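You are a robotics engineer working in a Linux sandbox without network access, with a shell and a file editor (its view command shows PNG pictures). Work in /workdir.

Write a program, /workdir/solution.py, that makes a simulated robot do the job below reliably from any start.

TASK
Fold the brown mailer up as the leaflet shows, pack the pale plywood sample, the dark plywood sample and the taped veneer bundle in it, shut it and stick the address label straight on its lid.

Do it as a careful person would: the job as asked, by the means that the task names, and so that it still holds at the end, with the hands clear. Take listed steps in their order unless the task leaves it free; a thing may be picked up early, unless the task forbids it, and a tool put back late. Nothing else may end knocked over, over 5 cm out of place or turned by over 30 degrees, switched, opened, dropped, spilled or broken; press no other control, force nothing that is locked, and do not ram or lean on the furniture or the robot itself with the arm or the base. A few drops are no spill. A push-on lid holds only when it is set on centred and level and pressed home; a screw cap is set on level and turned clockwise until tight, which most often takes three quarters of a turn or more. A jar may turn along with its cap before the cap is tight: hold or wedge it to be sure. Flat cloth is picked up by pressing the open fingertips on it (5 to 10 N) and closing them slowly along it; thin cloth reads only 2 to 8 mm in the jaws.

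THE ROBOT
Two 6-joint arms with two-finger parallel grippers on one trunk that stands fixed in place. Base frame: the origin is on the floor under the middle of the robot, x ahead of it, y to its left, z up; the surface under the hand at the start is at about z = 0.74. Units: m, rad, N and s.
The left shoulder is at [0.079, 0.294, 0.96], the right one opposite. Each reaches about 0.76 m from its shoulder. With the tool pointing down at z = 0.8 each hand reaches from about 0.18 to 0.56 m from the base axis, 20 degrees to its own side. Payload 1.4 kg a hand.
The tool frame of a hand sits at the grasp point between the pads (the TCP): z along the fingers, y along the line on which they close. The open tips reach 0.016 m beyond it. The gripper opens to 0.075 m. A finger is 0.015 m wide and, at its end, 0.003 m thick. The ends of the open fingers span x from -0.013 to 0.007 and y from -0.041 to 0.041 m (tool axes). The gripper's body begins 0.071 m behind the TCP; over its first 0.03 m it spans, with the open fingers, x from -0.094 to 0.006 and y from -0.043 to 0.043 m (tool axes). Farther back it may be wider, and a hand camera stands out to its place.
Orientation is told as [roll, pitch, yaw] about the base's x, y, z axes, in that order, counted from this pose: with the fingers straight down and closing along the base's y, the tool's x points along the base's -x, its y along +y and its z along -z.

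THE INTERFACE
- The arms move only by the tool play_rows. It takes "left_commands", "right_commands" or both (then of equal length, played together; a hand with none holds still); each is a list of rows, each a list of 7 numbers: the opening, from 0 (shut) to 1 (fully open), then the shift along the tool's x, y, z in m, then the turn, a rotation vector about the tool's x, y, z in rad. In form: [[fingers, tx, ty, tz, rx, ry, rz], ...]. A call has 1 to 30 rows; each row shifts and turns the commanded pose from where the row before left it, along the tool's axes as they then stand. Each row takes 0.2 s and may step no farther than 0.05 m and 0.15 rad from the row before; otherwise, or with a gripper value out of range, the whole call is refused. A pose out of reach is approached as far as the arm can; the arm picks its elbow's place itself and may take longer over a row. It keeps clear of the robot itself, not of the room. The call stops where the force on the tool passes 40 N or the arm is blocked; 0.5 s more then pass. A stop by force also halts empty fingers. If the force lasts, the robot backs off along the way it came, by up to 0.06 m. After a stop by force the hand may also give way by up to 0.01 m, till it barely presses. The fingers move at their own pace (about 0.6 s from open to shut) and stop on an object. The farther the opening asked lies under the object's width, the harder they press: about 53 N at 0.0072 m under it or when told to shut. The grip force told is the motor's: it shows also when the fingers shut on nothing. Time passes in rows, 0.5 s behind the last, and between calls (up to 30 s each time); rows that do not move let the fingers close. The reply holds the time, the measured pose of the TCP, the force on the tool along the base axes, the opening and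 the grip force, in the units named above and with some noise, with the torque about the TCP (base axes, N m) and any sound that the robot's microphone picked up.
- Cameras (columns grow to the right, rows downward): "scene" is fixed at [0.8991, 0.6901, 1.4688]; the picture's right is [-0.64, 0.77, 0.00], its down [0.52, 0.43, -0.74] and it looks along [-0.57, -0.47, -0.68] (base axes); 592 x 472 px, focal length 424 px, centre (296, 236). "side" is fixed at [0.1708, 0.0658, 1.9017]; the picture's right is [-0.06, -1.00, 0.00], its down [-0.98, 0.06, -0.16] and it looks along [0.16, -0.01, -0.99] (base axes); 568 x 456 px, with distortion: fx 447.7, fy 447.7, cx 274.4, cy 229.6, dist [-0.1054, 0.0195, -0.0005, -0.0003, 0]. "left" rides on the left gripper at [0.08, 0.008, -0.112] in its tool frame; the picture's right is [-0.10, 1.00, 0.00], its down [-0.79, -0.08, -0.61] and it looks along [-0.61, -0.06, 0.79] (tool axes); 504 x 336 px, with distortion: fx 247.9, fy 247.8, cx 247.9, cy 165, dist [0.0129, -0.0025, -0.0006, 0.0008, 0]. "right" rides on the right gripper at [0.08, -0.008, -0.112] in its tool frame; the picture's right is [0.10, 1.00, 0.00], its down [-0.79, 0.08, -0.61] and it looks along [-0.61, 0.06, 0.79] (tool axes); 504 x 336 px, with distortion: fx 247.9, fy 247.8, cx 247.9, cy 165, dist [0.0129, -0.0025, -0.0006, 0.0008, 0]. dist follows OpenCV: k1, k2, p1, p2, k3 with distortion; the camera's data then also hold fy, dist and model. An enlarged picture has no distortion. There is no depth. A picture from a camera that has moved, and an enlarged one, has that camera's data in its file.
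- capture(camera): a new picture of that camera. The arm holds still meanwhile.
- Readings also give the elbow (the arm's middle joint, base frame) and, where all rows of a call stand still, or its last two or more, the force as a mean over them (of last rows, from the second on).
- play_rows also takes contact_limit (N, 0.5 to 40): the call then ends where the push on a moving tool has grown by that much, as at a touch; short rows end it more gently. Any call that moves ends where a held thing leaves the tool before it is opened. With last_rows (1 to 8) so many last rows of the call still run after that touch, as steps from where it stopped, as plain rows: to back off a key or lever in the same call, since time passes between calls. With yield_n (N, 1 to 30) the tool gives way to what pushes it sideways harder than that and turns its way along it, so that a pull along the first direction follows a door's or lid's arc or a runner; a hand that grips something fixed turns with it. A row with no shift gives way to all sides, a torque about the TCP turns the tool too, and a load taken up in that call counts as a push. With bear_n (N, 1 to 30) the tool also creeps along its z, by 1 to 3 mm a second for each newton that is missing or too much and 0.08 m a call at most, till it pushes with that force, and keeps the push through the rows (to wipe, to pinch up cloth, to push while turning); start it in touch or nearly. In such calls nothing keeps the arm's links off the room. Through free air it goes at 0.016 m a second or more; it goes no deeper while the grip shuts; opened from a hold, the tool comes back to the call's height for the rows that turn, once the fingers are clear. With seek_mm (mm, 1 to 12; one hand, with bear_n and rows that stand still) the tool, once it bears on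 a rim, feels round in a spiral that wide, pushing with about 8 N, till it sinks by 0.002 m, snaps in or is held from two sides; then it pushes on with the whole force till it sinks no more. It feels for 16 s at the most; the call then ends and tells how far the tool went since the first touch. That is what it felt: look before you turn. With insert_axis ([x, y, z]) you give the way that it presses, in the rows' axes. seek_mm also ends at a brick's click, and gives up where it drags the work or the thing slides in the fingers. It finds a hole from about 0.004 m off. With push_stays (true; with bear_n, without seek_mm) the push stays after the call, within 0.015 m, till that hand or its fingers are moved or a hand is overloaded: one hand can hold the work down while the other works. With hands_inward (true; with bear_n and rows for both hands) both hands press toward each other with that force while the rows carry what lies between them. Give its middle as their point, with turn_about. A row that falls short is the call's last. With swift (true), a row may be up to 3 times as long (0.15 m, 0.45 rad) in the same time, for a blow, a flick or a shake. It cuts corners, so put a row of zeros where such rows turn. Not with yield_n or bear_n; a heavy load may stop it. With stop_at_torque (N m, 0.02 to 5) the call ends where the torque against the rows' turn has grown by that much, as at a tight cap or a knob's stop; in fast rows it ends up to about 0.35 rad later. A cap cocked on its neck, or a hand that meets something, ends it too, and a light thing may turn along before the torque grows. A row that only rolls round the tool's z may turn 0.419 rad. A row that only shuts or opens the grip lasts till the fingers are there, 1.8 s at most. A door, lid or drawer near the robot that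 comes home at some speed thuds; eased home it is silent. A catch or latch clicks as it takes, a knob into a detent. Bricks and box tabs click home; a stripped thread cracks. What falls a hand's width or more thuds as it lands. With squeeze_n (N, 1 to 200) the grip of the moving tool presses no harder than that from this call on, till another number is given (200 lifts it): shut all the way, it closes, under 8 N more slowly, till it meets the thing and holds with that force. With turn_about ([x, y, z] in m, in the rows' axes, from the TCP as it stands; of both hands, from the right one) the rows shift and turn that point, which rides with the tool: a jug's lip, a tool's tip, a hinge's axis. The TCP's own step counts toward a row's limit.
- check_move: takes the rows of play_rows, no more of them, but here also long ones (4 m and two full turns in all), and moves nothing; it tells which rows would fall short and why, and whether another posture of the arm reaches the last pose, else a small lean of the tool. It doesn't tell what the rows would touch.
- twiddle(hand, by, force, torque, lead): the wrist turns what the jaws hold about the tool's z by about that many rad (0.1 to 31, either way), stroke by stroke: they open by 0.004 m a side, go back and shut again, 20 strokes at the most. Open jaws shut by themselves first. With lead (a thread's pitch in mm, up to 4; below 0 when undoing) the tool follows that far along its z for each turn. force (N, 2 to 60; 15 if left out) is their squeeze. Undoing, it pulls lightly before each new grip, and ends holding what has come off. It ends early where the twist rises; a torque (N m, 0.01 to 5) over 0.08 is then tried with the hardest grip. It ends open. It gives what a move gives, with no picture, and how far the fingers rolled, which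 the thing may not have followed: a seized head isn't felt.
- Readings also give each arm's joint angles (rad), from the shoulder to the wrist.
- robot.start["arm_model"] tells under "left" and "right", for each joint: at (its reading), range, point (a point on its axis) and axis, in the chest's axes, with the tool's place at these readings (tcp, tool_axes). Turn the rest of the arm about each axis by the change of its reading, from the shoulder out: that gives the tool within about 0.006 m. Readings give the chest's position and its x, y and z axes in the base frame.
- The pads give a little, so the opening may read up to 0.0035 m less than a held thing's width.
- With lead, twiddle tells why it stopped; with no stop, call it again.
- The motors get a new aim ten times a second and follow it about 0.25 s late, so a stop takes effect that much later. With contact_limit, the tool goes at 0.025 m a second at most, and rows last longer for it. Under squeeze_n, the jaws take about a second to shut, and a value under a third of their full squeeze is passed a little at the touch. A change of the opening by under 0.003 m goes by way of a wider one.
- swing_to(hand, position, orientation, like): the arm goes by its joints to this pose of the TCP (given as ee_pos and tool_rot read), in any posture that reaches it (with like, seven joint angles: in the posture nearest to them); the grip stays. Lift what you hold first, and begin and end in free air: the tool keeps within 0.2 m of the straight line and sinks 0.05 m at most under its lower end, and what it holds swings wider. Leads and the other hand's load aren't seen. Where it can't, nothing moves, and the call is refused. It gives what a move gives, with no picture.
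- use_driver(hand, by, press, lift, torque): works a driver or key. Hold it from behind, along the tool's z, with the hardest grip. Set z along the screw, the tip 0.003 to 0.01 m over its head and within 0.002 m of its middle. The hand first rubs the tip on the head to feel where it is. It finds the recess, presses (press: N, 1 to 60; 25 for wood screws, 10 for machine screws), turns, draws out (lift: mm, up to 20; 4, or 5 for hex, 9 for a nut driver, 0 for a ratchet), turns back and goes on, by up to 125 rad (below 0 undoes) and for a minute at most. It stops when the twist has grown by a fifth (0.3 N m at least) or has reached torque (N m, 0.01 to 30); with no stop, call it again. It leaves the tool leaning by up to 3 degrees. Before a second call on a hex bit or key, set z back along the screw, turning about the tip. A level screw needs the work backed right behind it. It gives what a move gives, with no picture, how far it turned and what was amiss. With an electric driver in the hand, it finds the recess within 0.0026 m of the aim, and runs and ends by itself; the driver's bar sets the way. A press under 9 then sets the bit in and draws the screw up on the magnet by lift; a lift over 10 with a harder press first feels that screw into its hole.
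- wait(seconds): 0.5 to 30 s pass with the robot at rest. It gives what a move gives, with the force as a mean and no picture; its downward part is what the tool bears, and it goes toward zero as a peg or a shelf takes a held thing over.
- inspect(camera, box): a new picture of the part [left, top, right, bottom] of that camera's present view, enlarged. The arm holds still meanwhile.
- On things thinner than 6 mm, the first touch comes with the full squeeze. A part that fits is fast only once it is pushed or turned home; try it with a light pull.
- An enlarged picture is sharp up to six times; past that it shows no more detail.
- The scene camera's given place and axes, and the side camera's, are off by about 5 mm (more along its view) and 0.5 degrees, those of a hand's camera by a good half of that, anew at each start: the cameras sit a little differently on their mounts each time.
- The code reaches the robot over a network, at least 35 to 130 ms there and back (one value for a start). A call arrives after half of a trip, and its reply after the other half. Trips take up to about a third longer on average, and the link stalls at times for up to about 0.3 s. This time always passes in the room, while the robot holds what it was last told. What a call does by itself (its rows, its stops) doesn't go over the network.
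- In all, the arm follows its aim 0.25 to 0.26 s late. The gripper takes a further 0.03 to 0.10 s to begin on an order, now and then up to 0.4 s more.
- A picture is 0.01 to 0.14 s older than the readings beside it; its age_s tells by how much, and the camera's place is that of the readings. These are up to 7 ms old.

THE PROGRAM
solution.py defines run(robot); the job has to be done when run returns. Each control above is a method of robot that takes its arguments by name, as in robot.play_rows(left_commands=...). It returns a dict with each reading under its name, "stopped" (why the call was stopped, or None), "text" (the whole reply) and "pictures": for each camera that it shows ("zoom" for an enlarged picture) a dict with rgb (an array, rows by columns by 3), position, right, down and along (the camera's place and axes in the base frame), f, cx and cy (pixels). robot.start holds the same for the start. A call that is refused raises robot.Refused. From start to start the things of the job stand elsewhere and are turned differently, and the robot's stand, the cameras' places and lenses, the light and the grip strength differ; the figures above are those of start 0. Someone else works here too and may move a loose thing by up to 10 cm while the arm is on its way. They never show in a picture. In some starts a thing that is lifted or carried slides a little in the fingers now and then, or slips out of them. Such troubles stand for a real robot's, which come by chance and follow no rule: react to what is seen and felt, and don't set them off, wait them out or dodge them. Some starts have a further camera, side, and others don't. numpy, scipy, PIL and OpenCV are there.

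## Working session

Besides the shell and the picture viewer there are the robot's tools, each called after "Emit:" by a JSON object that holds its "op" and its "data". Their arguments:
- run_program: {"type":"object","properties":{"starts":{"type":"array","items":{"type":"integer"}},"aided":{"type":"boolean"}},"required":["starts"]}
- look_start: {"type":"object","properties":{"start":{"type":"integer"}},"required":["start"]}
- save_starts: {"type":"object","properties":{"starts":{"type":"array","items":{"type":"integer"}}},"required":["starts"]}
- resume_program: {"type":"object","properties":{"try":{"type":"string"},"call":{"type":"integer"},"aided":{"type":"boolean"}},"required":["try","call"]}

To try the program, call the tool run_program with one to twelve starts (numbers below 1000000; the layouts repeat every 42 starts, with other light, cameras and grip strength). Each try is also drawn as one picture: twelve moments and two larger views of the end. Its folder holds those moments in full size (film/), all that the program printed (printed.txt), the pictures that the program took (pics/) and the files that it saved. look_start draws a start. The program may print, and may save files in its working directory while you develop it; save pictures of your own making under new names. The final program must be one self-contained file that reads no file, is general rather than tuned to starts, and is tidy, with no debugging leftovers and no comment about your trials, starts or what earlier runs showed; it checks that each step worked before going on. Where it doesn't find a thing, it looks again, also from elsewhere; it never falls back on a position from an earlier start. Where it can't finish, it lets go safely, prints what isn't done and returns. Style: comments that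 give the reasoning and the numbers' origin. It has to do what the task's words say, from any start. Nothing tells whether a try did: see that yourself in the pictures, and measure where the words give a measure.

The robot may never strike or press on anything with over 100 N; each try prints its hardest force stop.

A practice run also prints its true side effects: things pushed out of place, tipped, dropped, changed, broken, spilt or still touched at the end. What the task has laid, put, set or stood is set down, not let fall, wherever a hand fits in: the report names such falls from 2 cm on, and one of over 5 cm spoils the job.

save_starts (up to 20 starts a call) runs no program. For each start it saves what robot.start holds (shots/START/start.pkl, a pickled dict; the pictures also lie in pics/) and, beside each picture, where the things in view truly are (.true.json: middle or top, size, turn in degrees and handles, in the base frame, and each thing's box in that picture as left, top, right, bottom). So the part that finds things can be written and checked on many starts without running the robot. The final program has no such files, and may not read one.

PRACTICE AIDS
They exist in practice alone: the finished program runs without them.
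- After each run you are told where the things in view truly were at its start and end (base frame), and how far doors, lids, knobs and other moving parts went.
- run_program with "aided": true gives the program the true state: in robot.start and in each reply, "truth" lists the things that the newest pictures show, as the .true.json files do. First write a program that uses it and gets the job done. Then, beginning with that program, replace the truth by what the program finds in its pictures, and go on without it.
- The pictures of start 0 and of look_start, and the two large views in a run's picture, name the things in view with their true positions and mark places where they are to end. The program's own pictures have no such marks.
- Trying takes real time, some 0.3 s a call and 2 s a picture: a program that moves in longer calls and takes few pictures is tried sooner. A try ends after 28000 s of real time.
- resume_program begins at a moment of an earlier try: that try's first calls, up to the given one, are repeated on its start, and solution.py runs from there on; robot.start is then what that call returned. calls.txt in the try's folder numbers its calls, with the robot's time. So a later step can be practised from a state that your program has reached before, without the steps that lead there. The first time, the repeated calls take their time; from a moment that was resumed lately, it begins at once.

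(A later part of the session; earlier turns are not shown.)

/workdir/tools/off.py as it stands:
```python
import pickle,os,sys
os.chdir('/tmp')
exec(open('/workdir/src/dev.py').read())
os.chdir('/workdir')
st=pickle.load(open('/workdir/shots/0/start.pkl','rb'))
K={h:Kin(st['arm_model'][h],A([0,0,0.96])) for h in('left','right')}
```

```bash
cd /workdir && cat src/plan.py && cat src/x18.py
```

```text
# ---- room for the hands ----
def half_planes(poly):
    hull=cv2.convexHull(A(poly,np.float32))[:,0]; d=np.roll(hull,-1,0)-hull; n=d[:,::-1]*[1,-1]/norm(d,axis=1)[:,None]
    return n.astype(np.float32),(n*hull).sum(1).astype(np.float32)
SIDES={n:half_planes(p[3]) for n,p in PANELS.items()}
# a finger as balls: x, z, radius (half its thickness there)
FINGER=A([(x,z,r) for z,r,xs in((6,2,(5,-9)),(-4,2.7,(4,-7,-16)),(-14,3.7,(3,-10,-22)),(-27,6.3,(1,-14,-28)),(-41,9.5,(-2,-20,-36)),(-55,11.5,(-5,-28,-52,-76))) for x in xs])
BODY=A([(x,y,-76,14) for x in(-80,-56,-32,-8) for y in(-31,0,31)]+[(-44,0,z,32) for z in(-108,-140,-172)]+[(82,0,-114,22),(50,0,-121,12),(20,0,-125,12)],float)
FOREARM=np.linspace(0,1,6)[:,None]; MOTOR=A([[45],[68]])
RADIUS=np.r_[FINGER[:,2],FINGER[:,2],BODY[:,3],[34]*len(MOTOR),[38]*len(FOREARM)].astype(np.float32)
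BEHIND=TIP[2]-np.r_[FINGER[:,1],FINGER[:,1],BODY[:,2],[-180]*len(MOTOR),[-250]*len(FOREARM)]
WANT=np.clip(.11*BEHIND,1,20).astype(np.float32)
BULK=BEHIND>50
def balls(h,q,opening):
    p,R,O,W=fk(h,q); f=np.vstack([np.c_[FINGER[:,0],s*(opening/2+FINGER[:,2]),FINGER[:,1]] for s in(1,-1)]+[BODY[:,:3]])
    return np.concatenate([p[...,None,:]+f@np.swapaxes(R,-1,-2),O[...,4:5,:]-h*MOTOR*W[...,4:5,:],O[...,2:3,:]+FOREARM*(O[...,3:4,:]-O[...,2:3,:])],-2).astype(np.float32)
class Block:
    def __init__(s,centre,yaw,half): s.c=A(centre,np.float32); s.R=rot(Z,yaw).astype(np.float32); s.half=A(half,np.float32)
    def away(s,P): return norm(np.maximum(np.abs((P-s.c)@s.R)-s.half,0),axis=-1)
ROBOT=[Block([0,0,885],0,[180,420,60])]
def room(b,B,ang,touch=(),detail=False,metric=False):
    """the least clearance of each set of balls B, as a share of what is wanted; the finger ends may touch the panels in touch"""
    gaps={'table':B[...,2]-TABLE,'robot':np.where(BEHIND<200,ROBOT[0].away(B),999),**{n:k.away(B) for n,k in b.blocks.items()}}; P=B.reshape(-1,3).T
    for n,(R,t) in fold(ang).items():
        side,reach=SIDES[n]; W=b.M@R@np.c_[np.r_[side.T,[0*reach]],Z]; d=W.T.astype(np.float32)@P-((b.c+b.M@t)@W+[*reach,1.5]).astype(np.float32)[:,None]
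        gaps[n]=(np.sqrt(np.maximum(d[:-1].max(0),0)**2+d[-1]**2)-1.5).reshape(B.shape[:-1])
    for n in gaps.keys()&touch: gaps[n][...,BEHIND<touch[n]]=999
    if metric: return np.minimum.reduce(list(gaps.values())).min(-1)
    if detail: return {n:(round(float(((g-RADIUS)/WANT).min()),1),int(BEHIND[((g-RADIUS)/WANT).argmin()])) for n,g in gaps.items() if ((g-RADIUS)/WANT).min()<1}
    return ((np.minimum.reduce(list(gaps.values()))-RADIUS)/WANT).min(-1)
def apart(B,C):
    """the gap between each arm B[k] and the other arm C"""
    if not B.size: return np.zeros(B.shape[:-2])
    B=B[...,BULK,:]; C=C[BULK]; d=(B*B).sum(-1)[...,None]+(C*C).sum(-1)-2*B@C.T
    return (np.sqrt(np.maximum(d,0))-RADIUS[BULK,None]-RADIUS[BULK]).min((-1,-2))
def cramp(share): return np.where(share<.3,np.inf,4*np.maximum(1.3-share,0)**2)
def crowd(gap): return np.where(gap<25,np.inf,(np.maximum(70-gap,0)/25)**2)
def rate(b,h,p,R,opening,ang,touch=(),pt=TIP):
    """joint angles, balls and cost of poses with the tool point pt at p; the cost is infinite where the arm can't be"""
    R=b.M@R; q,m=ik(h,b.c+p@b.M.T-R@pt-b.arm[h].cal[25:28],R); qr=q-b.arm[h].cal[:6]; m=deg(np.minimum(np.minimum(qr-LIM[:,0],LIM[:,1]-qr).min(-1),m+.05))
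    ok=m>4; B=np.zeros((len(q),len(RADIUS),3),np.float32); cost=np.full(len(q),np.inf)
    if ok.any(): B[ok]=balls(h,q[ok],opening)+b.arm[h].cal[25:28].astype(np.float32); cost[ok]=cramp(room(b,B[ok],ang,touch))+(np.maximum(18-m[ok],0)/10)**2
    return q,B,cost
POSES=A([aim(t,az,r) for t in range(0,85,12) for az in np.arange(0,360,360/max(1,round(30*np.sin(rad(t))))) for r in range(0,360,15)])
class Stage:
    """a place of the finger tips, the creases' angles at that moment, and how much of the fingers may touch which panels"""
    fresh=False
    def __init__(s,p,ang,touch=(),opening=0,like=None): s.p=A(p,float); s.ang=ang; s.touch=touch; s.opening=opening; s.like=like
    def place(s,R): return s.p+0*R[:,0],s.like(R) if s.like else np.zeros(len(R))
END=A([(x,y*r,z,r) for x,z,r in [(5,13.5,1.4),(-2,13.5,1.4),*FINGER[:14]] for y in(1,-1)],np.float32)
class Contact(Stage):
    """the shut fingers lie against the outer face of panel n at its point x, y, or gap short of it, with their tip or else their flank"""
    def __init__(s,n,x,y,ang,gap=0,also=(),most=13):
        s.R,t=fold(ang)[n]; s.at=A([x,y,0]); s.n=s.R[:,2]; s.gap=gap; s.most=most
        Stage.__init__(s,s.R@s.at+t,ang,{k:60 for k in(n,*also)})
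    def off(s,R):
        L=(s.at+(END[:,:3]-TIP)@np.swapaxes(s.R.T@R,1,2)).astype(np.float32).reshape(-1,3); r=np.tile(END[:,3],len(R))
        over=np.any([(SIDES[k][0]@L[:,:2].T-SIDES[k][1][:,None]).max(0)<r for k in s.touch],0)
        return np.where(over,L[:,2]+r,0).reshape(len(R),-1).max(1,initial=0)
    def place(s,R): off=s.off(R); return s.p-(off+s.gap)[:,None]*s.n,np.where(off<s.most,(np.maximum(off-4,0)/(.3*s.most))**2,np.inf)
class Posed(Stage):
    """a stage of a few fixed ways of doing a step; goals has one goal for each way"""
    def __init__(s,goals,ang,touch=(),like=0): s.goals=goals; s.p=goals[0].p; s.ang=ang; s.touch=touch; s.opening=goals[0].g; s.like=like
def choices(b,h,stages):
    """for each stage the goals that this hand can take, their balls and cost, and the cost of coming from each goal of the stage before"""
    out=[]; before=None
    for s in stages:
        if isinstance(s,Posed): R=A([g.R for g in s.goals]); p=A([g.p+g.R@(TIP-g.pt) for g in s.goals]); like=s.like+np.zeros(len(R))
        else: R=POSES[ik(h,b.c+b.M@s.p-b.M@POSES@TIP,b.M@POSES)[1]>0]; p,like=s.place(R) if len(R) else(R[:,0],A([]))
        k=np.flatnonzero(like<np.inf); q,B,c=rate(b,h,p[k],R[k],s.opening,s.ang,s.touch); c+=like[k]; keep=np.argsort(c)[:min(400,(c<np.inf).sum())]
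        if not len(keep): return None
        k,q=k[keep],q[keep]; goals=[s.goals[i] if isinstance(s,Posed) else G(p[i],R[i],s.opening) for i in k]; step=None
        if s.fresh and before: step=np.zeros((len(before[0]),len(k)))
        elif before:
            turn=deg(np.arccos(np.clip((before[1].reshape(-1,9)@R[k].reshape(-1,9).T-1)/2,-1,1)))
            step=np.where(before[0][:,None]==k,0,np.inf) if isinstance(s,Posed) else np.where(turn<33,turn/30+(turn/25)**2,np.inf)
            swing=np.abs(before[2][:,None]-q[:,3:]).max(-1); step+=np.where(swing<1.2,(np.maximum(swing-.4,0)/.25)**2,np.inf)
        out.append((goals,B[keep],c[keep],step)); before=k,R[k],q[:,3:]
    return out
def chain(options,other=None,held=99):
    """the cheapest way through the stages (Viterbi): its cost and the goal at each"""
    total=None; back=[]
    for i,(_,B,c,step) in enumerate(options):
        if step is not None: t=total[:,None]+step; back.append(t.argmin(0)); c=c+t.min(0)
        if other is not None and i<held: ok=c<np.inf; c=c.copy(); c[ok]+=crowd(apart(B[ok],other))
        total=c
    way=[total.argmin()]
    for j in back[::-1]: way.append(j[way[-1]])
    return total.min(),[o[0][i] for o,i in zip(options,way[::-1])]
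SPOTS=A([(x,y,4.5) for x in(-66,-44,-22,0,22,44,66) for y in(-44,-22,0,22,33,44)])
LEAN=A([aim(t,az,r) for t in(0,14,26,36,46,52) for az in range(0,360,15) for r in(0,180) if t or not r]); LEANS={o:LEAN for o in(40,56,72)}
def holders(b,h,stages,near,most=40):
    """ways for a hand to press on the base through these stages, the better and unlike ones first"""
    found=[]; angs=list({str(s.ang):s.ang for s in stages}.values()); angs.sort(key=lambda a:-sum(a.values())); angs.append({n:a+20*(n[1:] in('fe','be') and a>45) for n,a in angs[0].items()}); tips=A([b.c+b.M@s.p for s in stages],np.float32)
    for o,R in LEANS.items():
        p=np.repeat(SPOTS,len(R),0); R=np.tile(R,(len(SPOTS),1,1)); q,B,c=rate(b,h,p,R,o,angs[0],{'base':20}); worst=np.zeros(len(c))
        c+=near(p,o)+(1+R[:,2,2])*8; ok=np.flatnonzero(c<np.inf)
        c[ok]+=(np.maximum(110-(norm(B[ok][:,BULK,None]-tips,axis=-1).min(-1)-RADIUS[BULK]).min(-1),0)/25)**2; ok=ok[np.argsort(c[ok])[:500]]
        for ang in angs: worst[ok]=np.maximum(worst[ok],cramp(room(b,B[ok],ang,{'base':20})))
        found+=[(c[i]+2*worst[i],G(p[i],R[i],o),B[i]) for i in ok if worst[i]<np.inf]
    out=[]
    for f in sorted(found,key=lambda f:f[0]):
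        if all(np.abs(f[2]-e[2])[BEHIND<200].max()>45 for e in out): out.append(f)
        if len(out)==most: break
    return out
class Handle:
    """a grip from above on the front wall or a back ear, by which that wall is set to the angles up"""
    def __init__(s,n,up,x,y,beta,cam): s.n,s.up,s.x,s.y,s.beta,s.cam=n,up,x,y,beta,cam; s.wall='fw' if n=='fw' else 'bw'
    def __repr__(s): return f'{s.n}/{s.x},{s.y}/{s.beta}/{s.cam}'
    def goal(s,ang,o=0,back=0,F=(0,0,0)):
        k=-1 if s.n=='fw' else 1; R,t=fold(ang)[s.n]; Q=rot(R[:,2],np.sign(s.x)*s.beta)@frame(-k*R[:,1],s.cam*R[:,0])
        g=G(R@[s.x,k*s.y,1.5]+t-back*Q[:,2],Q,o,F); g.handle=s; return g
    def states(s,ang):
        """the creases' angles on the way up"""
        steps=int(abs(s.up[s.wall]-ang[s.wall])/18)+1
        return [bent(ang,**{k:ang[k]+(a-ang[k])*i/steps for k,a in s.up.items()}) for i in range(steps+1)]
    def eased(s,ang):
        """the angles through which the wall is let back to where it will rest"""
        top=bent(ang,**s.up)
        if s.n=='fw': return [bent(top,fw=min(top['fw'],max(ang['fw'],87)))]*3
        return [bent(top,bw=a) for a in np.linspace(top['bw'],max(ang['bw'],sprung(top['bw'])),3)]
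    def path(s,ang,o=3):
        """pairs of goal and angles: above the grip, at it, up with the wall, and away again"""
        A0,*rest=s.states(ang)
        return [(s.goal(A0,28,d),A0) for d in(55,0)]+[(s.goal(e,o),e) for e in rest]+[(s.goal(e,28,55),e) for e in s.eased(ang)[::2]]
def handle_stages(ang,n,up):
    if n=='fw': spots=[(x,98,abs(x)/40-.8) for x in(-62,-32,32,62)]; betas=range(-50,51,10); upright=0
    else: s=1 if n[0]=='r' else -1; spots=[(s*132,98,0),(s*142,96,.2),(s*143,83,.5)]; upright=(ang['bw']+up['bw'])/2-90; betas=range(-130,31,8)
    ways,like=zip(*[(Handle(n,up,x,y,beta,cam),k+((beta-upright)/40)**2) for x,y,k in spots for beta in betas for cam in(1,-1) if abs(beta-upright)<60]); paths=[w.path(ang) for w in ways]
    return [Posed([p[i][0] for p in paths],e,{n:60},A(like)/len(paths[0])) for i,(_,e) in enumerate(paths[0])]
def handles(b,h,stages,n,up,most=30):
    """ways for a hand to hold the mailer from above by its front wall or a back ear, through these stages"""
    own=handle_stages(b.ang,n,up); rated=[rate(b,h,A([g.p for g in s.goals]),A([g.R for g in s.goals]),s.opening,s.ang,s.touch) for s in own]
    B=rated[-3][1]; c=rated[-3][2].copy(); worst=np.max([r[2] for r in rated],0); ok=np.flatnonzero(worst<np.inf)
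    if not len(ok): return []
    for ang in {str(s.ang):s.ang for s in stages}.values(): c[ok]=np.maximum(c[ok],cramp(room(b,B[ok],bent(ang,**up),{n:60})))
    c+=worst+own[0].like*len(own)
    return [(c[i],own[-3].goals[i],B[i]) for i in np.argsort(c)[:most] if c[i]<np.inf]
def by_front(angle): return 'fw',{'fw':angle,'tilt':0}
def by_ear(n,angle=90): return n,{'bw':angle,n:88}
def team(b,stages,near,best=(np.inf,),held=99):
    """which hand works and in what poses, and how the other holds the base down"""
    for h in NAME:
        options=choices(b,h,stages)
        if not options: continue
        alone=chain(options)[0]
        if alone>=best[0]: continue
        for c,g,B in holders(b,-h,stages[:held],near) if callable(near) else handles(b,-h,stages,*near):
            if c+alone>=best[0]: break
            total,Rs=chain(options,B,held)
            if c+total<best[0]: best=c+total,h,g,stages,Rs
    return best
def travel(b,h,g,opening=None,load=0):
    """takes a hand to a goal in free air: straight by the joints if that is clear, else by way of one or two other postures"""
    a=b.arm[h]; R=b.M@g.R if isinstance(g,G) else None; o=a.g if opening is None else opening; rng=np.random.default_rng(0)
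    q1=g if R is None else a.solve(b.c+b.M@g.p-R@g.pt,R,ik(h,b.c+b.M@g.p-R@g.pt,R)[0])[0]; other=b.balls(-h)
    def free(Q):
        B=balls(h,Q+a.cal[:6],max(o,a.g))+a.cal[25:28].astype(np.float32); share=np.minimum(room(b,B,b.ang),apart(B,other)/45)
        if load:
            p,R,_,_=fk(h,Q+a.cal[:6]); L=(p+R@TIP+a.cal[25:28]).astype(np.float32)[...,None,:]+0*B; share=np.minimum(share,(room(b,L,b.ang,metric=True)-load)/10)
        return share
    ends=free(A([a.q,q1])); u=np.linspace(0,1,17)[1:-1,None,None]
    def clear(q0,q1,s0,s1):
        far=want*2.5*np.abs(q1-q0).max(-1); need=np.minimum(np.minimum(s0-.1+u[...,0]*far,s1-.1+(1-u[...,0])*far),want)
        return (free(q0+u*(q1-q0))>=need).all(0)
    d=lambda p,q:norm(p-q,axis=-1); way=None
    for want in(1.6,1.1,.7):
        if clear(a.q[None],q1[None],*ends)[0]: way=[q1]; break
        V=np.clip(a.q+rng.random((500,1))*(q1-a.q)+rng.normal(0,1,(500,6))*rng.uniform(.1,.7,(500,1))-[0,.2,.2,0,0,0],LIM[:,0]+.1,LIM[:,1]-.1)
        V=V[free(V)>want][:160]; first=clear(a.q,V,ends[0],2); last=clear(V,q1,2,ends[1])
        pairs=sorted((d(a.q,V[i])+d(V[i],V[j])+d(V[j],q1)+.3*(i!=j),i,j) for i in np.flatnonzero(first) for j in np.flatnonzero(last))
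        way=next(([V[i],V[j],q1] for _,i,j in pairs[:150] if i==j or clear(V[i][None],V[j][None],2,2)[0]),None)
        if way: break
    else: raise Short(f'no way {NAME[h]} {ends} {first.sum()} {last.sum()}')
    b.joints({h:way},o)
LK=open('fits.pkl','wb')
def survey(b):
    """finds the blank, learns the arms' errors from it, and maps the table"""
    b.set(400,0,-90); b.joints({h:AWAY for h in NAME},75); views=[snap(b,c) for c in b.fixed]; pose,score,n=find_flat(views); b.set(*pose); log('POSE',pose,round(score,2),n)
    if score<.4: raise Short('the flat mailer was not found')
    for c,v in zip(b.fixed,views): b.fixed[c]=sight(v,pose,np.diag(1/v.spread**2),16)[0]; v.R,v.p=v.moved(b.fixed[c])
    b.blocks['far']=Block([840,0,880],0,[300,900,140])
    for h,a in b.arm.items():
        own=[]; good=0
        for q in(*LOOKS,WATCH): b.joints({h:q}); own.append(snap(b,NAME[h])); good+=learn(a,own[-1],pose)
        for spot in[(0,0),(0,180),(-140,0),(140,0),(0,-60)]:
            if good>8: break
            try: alone(b,h); gaze(b,h,b.c+b.M@[*spot,0],300)
            except Short: continue
            own.append(snap(b,NAME[h])); good+=learn(a,own[-1],pose)
        for v in own: v.R,v.p=true_camera(h,v.q,v.play,a.cal)
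        b.joints({h:AWAY}); views+=own+list(gazes(b,[(400,-430*h),(520,-330*h)],430)); b.joints({h:AWAY}); log('LEARNT',good,len(own))
    del b.blocks['far']; found=find_samples(views,footprint(b,5)); label,score=find_label(views); log('FOUND',found,label,score)
    if len(found)<3 or score<1:
        views+=gazes(b,[(x,y) for y in(520,300,-300,-520) for x in(280,560)],380); b.joints({h:AWAY for h in NAME}); found=find_samples(views,footprint(b,5)); label,score=find_label(views); log('FOUND',found,label,score)
    if len(found)<3 or score<1: raise Short('the samples and the label were not all found')
    for n,(p,_) in zip(SAMPLES,found): note(b,n,p)
    note_label(b,label); known=footprint(b,12)|np.any([k.away(GRID*[1,1,0]+k.c*Z)<(45 if n=='feeder' else 20) for n,k in b.blocks.items()],0); b.blocks['clutter']=Clutter(views,known); park(b)
def note_label(b,pose):
    c=A([*pose[:2],LABEL_Z]); b.things['label']=A(pose); b.blocks['label']=Block(c,pose[2],[45,57,10]); b.blocks['feeder']=Block([*(c+38*rot(Z,pose[2])@Y)[:2],777],pose[2],[72,71,44])
def retreat(b):
    """after a step has gone wrong, each hand near the mailer stops pressing, lets go and draws back along its fingers"""
    for h in NAME:
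        if norm(b.at(h)[:2])>300 or b.at(h)[2]>260: continue
        a=b.arm[h]; g=b.goal(h).but(p=b.at(h),F=0*Z,g=min(75,a.opening+14*(a.opening>1)))
        for e,k in((g,dict(squeeze_n=200)),(backed(b,h,g,70),dict(v=20))):
            try: b.go({h:e},**k)
            except Short: pass
    b.held={}
    for h in sorted(NAME,key=lambda h:-b.at(h)[2]):
        try: park(b,h)
        except Short: a=b.arm[h]; a.qm=WATCH.copy(); a.rest(); b.anchor(h)
def look(b):
    """brings the mailer's pose and angles up to date. If they don't fit the pictures, it takes wider ones, and more from above"""
    b.ang=settled(A([0,0,0,*map(b.ang.get,UNKNOWNS[3:])]),b.latched); shut=b.ang['l']>75; locked=[s+k for s in b.latched for k in LATCHED]+['rlw','llw']*int(shut)
    likely=[n for n in CREASES if abs(b.ang[n]-b.known[n])>5 and n not in locked]; guess=A([*b.c[:2],b.yaw,*map(b.ang.get,UNKNOWNS[3:])]); state=guess
    for margin,above,enough in((45,'side' not in b.fixed,.85),(220,False,2),(70,True,.78),(70,True,.75)):
        part=(b.c+outline_of(b.ang)[::4,None]@b.M.T+margin*BOTH_WAYS).reshape(-1,3); views=[snap(b,c,part) for c in(*b.fixed,'left','right')]
        for h in NAME if above else():
            try: alone(b,h); gaze(b,h,b.c+40*Z,380); views+=[snap(b,c,part) for c in(NAME[h],'scene')]
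            except Short: pass
        if above: park(b)
        for v in views: prepare(v,[k for n,k in b.blocks.items() if n in SAMPLES],b.blocks['clutter'])
        state,share=fit_mailer(views,state,likely,locked); b.set(*state[:3]); b.ang=settled(state,b.latched); record(b,views,guess,share,likely,locked)
        if share>enough: b.known=dict(b.ang); return
    raise Short('the mailer is not recognised')
def record(b,views,guess,share,likely,locked):
    o=''
    if 'brown mailer' in b.th:
        m=b.th['brown mailer']; o=f" err{A([*(b.c[:2]-A(m['centre'][:2])*1000),(b.yaw-m['yaw']+180)%360-180])} "+' '.join(f'{k}{b.ang[k]-a:+.0f}' for k,a in b.real.items() if abs(b.ang[k]-a)>4 and k not in locked)
    log('ANG',b.last['t'],f'q{share:.2f}',A([*b.c[:2],b.yaw]).round(),' '.join(f'{k}={v:.0f}' for k,v in b.ang.items() if abs(v)>2 and k not in locked),o)
    pickle.dump(dict(t=b.last['t'],views=[dict(pic={**v.pic,'rgb':cv2.imencode('.png',v.pic['rgb'])[1]},R=v.R,p=v.p,spread=v.spread,open=cv2.imencode('.png',v.open)[1]) for v in views],guess=guess,likely=likely,locked=locked,pose=(*b.c[:2],b.yaw),ang=b.ang,real=b.real,th=b.th,packed=b.packed,things=b.things,clutter=b.blocks['clutter'].gap.astype(np.float16),table=b.blocks['clutter'].table),LK); LK.flush()
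def swept(b,way,grow):
    """the cells that the mailer passes over on this way, and those within grow of where it ends"""
    return np.any([footprint(moved(b,p),22) for p in way]+[footprint(moved(b,way[-1]),grow)],0)
def lying_in(b,cells): return [n for n in SAMPLES if n not in b.packed and cells[b.blocks[n].away(GRID+(TABLE+9)*Z)==0].any()]
def spare_places(b,n,used):
    """free places on the table for sample n, on its own side and off the cells in used"""
    gap=np.minimum(cv2.distanceTransform((~used).astype(np.uint8),cv2.DIST_L2,5),cv2.distanceTransform(b.blocks['clutter'].table&~footprint(b,15),cv2.DIST_L2,5)-2)*CELL
    side=np.sign(b.things[n][1]-b.c[1]); cells=GRID[::4,::4].reshape(-1,3)+(TABLE+9)*Z; free=np.min([lookup(gap,cells)]+[k.away(cells)-22 for m,k in b.blocks.items() if m!=n],0)
    cost=np.where((free>52)&(cells[:,1]*side>0),norm((cells[:,:2]-[380,side*450])/[100,110],axis=1)**2+(np.maximum(75-free,0)/20)**2,np.inf)
    return [((*cells[i,:2],yaw),0,cost[i]) for i in np.argsort(cost)[:8] if cost[i]<8 for yaw in(0,60,120)]
def plan_step(b,op,parts):
    """the cheapest of these parts of a step: its cost, its name and the work, ready to be done"""
    works={n:op(b,n) for n in parts}; cost,n=min((next(w),n) for n,w in works.items()); return cost,n,works[n]
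def restage(b,op,parts,good,cost):
    """slides the mailer to where the arms can do a step better, after setting aside the samples in the way; False if there's no such place"""
    best=min(cost-2,30),None; began=time.process_time()
    for way in routes(b):
        if time.process_time()-began>(60 if best[1] is None and cost==np.inf else 20): break
        used=swept(b,way,75); aside=lying_in(b,used)*(op is not pack) or lying_in(b,swept(b,way,22)); c=moved(b,way[-1]); c.blocks={n:k for n,k in b.blocks.items() if n not in aside}
        if(len(way)==1 and not aside)or not all(spare_places(b,n,used) for n in aside): continue
        there=plan_step(c,op,parts)[0]; log('  there',way[-1],aside,round(there,1))
        if there<best[0]: best=there,way,used,aside
        if there<good: break
    if best[1] is None: return False
    _,way,used,aside=best
    for n in sorted(aside,key=lambda n:-abs(b.things[n][1])): transfer(b,n,spare_places(b,n,used))
    if len(way)>1: park(b); slide(b,way)
    park(b); look(b); return True
def perform(b,op,parts,good):
    for moves in range(5):
        cost,n,work=plan_step(b,op,parts); log('cost',n,round(cost,1))
        if cost<good or moves==4 or op is label or not restage(b,op,parts,good,cost): break
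    if cost==np.inf: raise Short('the arms find no way')
    next(work,None)
def posed(b,**k): c=copy.copy(b); c.ang=bent(b.ang,**k); return c
def front_wall(b,n): return push(b,(front_pushes(b,g) for g in(144,140,136)),near_hinge,most=9,dwell=10)
def back_ear(b,n): return push(b,[flat_ear_pushes(posed(b,fw=100),n)],by_front(100),18,3,dwell=8,lift=34)
def front_ear(b,n): return push(b,[ear_pushes(posed(b,fw=87),n,136)],by_front(87),20,3,dwell=8)
def wing(b,n): return push(b,[wing_pushes(b,n)],by_front(88),16,4,dwell=12)
def tuck(b,n): return twist(b,'tf',tuck_ways(),[[{'tf':g,'l':-8},{'l':0,'tf':.6*g-3}] for g in(95,88,80)],press=3)
def pack(b,n):
    low=[np.sign(x) for x,_,z in b.packed.values() if z<10]; slots=[(30*s,3,0) for s in(1,-1) if s not in low]
    if len(low)==len(b.packed): slots+=[(30*s,21,3) for s in low]+[(0,21,0)]*(len(low)==2)
    places=[(b.world(x,8,90),z,c) for x,z,c in slots]; cost=plan_transfer(b,n,places)[0]; awkward=cost>12 and min(c.min() for _,c in takes(b,n).values())>1; yield 11 if awkward else min(cost,29)
    if awkward or cost==np.inf: return transfer(b,n,spare_places(b,n,footprint(b,90)))
    b.packed[n]=transfer(b,n,places); del b.blocks[n]
def shut(b,n):
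    """the shut mailer can't be slid any more, so it has to stand well for the label too"""
    c=posed(b,l=90,tf=90); work=close(b); cost=plan_label(c)[0]; yield cost if cost==np.inf else max(next(work),cost/2)
    next(work,None)
def label(b,n):
    yield 0
    gaze(b,RIGHT,A([*b.things['label'][:2],LABEL_Z]),230); v=[snap(b,'right')]; p,score=find_label(v); p,share=fit_label(v,p); log('LABEL',p,score,share)
    if share<.4 or norm((p-b.things['label'])[:2])>150: raise Short('the label is not on its feeder')
    note_label(b,p); stick(b)
def under(**least): return lambda b:[n for n in least if b.ang[n]<least[n]]
STEPS=[('crease the front wall',under(fw=14),lambda b,n:raise_by_ear(b,n,10),6),
       ('raise the front wall',under(fw=66),front_wall,12),
       ('fold the back ears',under(rbe=68,lbe=68),back_ear,4.5),
       ('raise the back wall',lambda b:['rbe','lbe']*(b.ang['bw']<36),lambda b,n:erect(b,n),13),
       ('fold the front ears',under(rfe=66,lfe=66),front_ear,6),
       ('raise the sides',under(row=15,low=15),lambda b,n:raise_flap(b,n[0]),5),
       ('roll the sides in',lambda b:[n+'ow' for n in'rl' if n not in b.latched],lambda b,n:roll(b,n[0]),6.5),
       ('pack the samples',lambda b:[n for n in SAMPLES if n not in b.packed],pack,12),
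       ('fold the wings',lambda b:under(rlw=91,llw=91)(b)*(b.ang['l']<50),wing,8),
       ('fold the tuck flap',under(tf=38),tuck,9),
       ('shut the lid',lambda b:['l']*int(b.ang['bw']+b.ang['l']<170 or b.ang['tf']<78),shut,7),
       ('stick the label',lambda b:['label']*(not b.stuck),label,99)]
def run(robot):
    b=Rig(robot); tries={}
    try: survey(b); look(b)
    except Short as e: return log('FAIL',e)
    while time.process_time()<900:
        name,parts,op,good=next(((name,todo(b),op,good) for name,todo,op,good in STEPS if todo(b)),[None]*4); key=name,len(parts or'')
        if name is None or tries.get(key)==3: break
        tries[key]=tries.get(key,0)+1; log('STEP',name,b.last['t'])
        try: perform(b,op,parts,good); park(b)
        except Short as e: log('RETRY',e); retreat(b)
        try: look(b)
        except Short as e: return log('FAIL',e)
    log('FAIL' if name else'END',name,list(tries.values()),round(time.process_time()))
```

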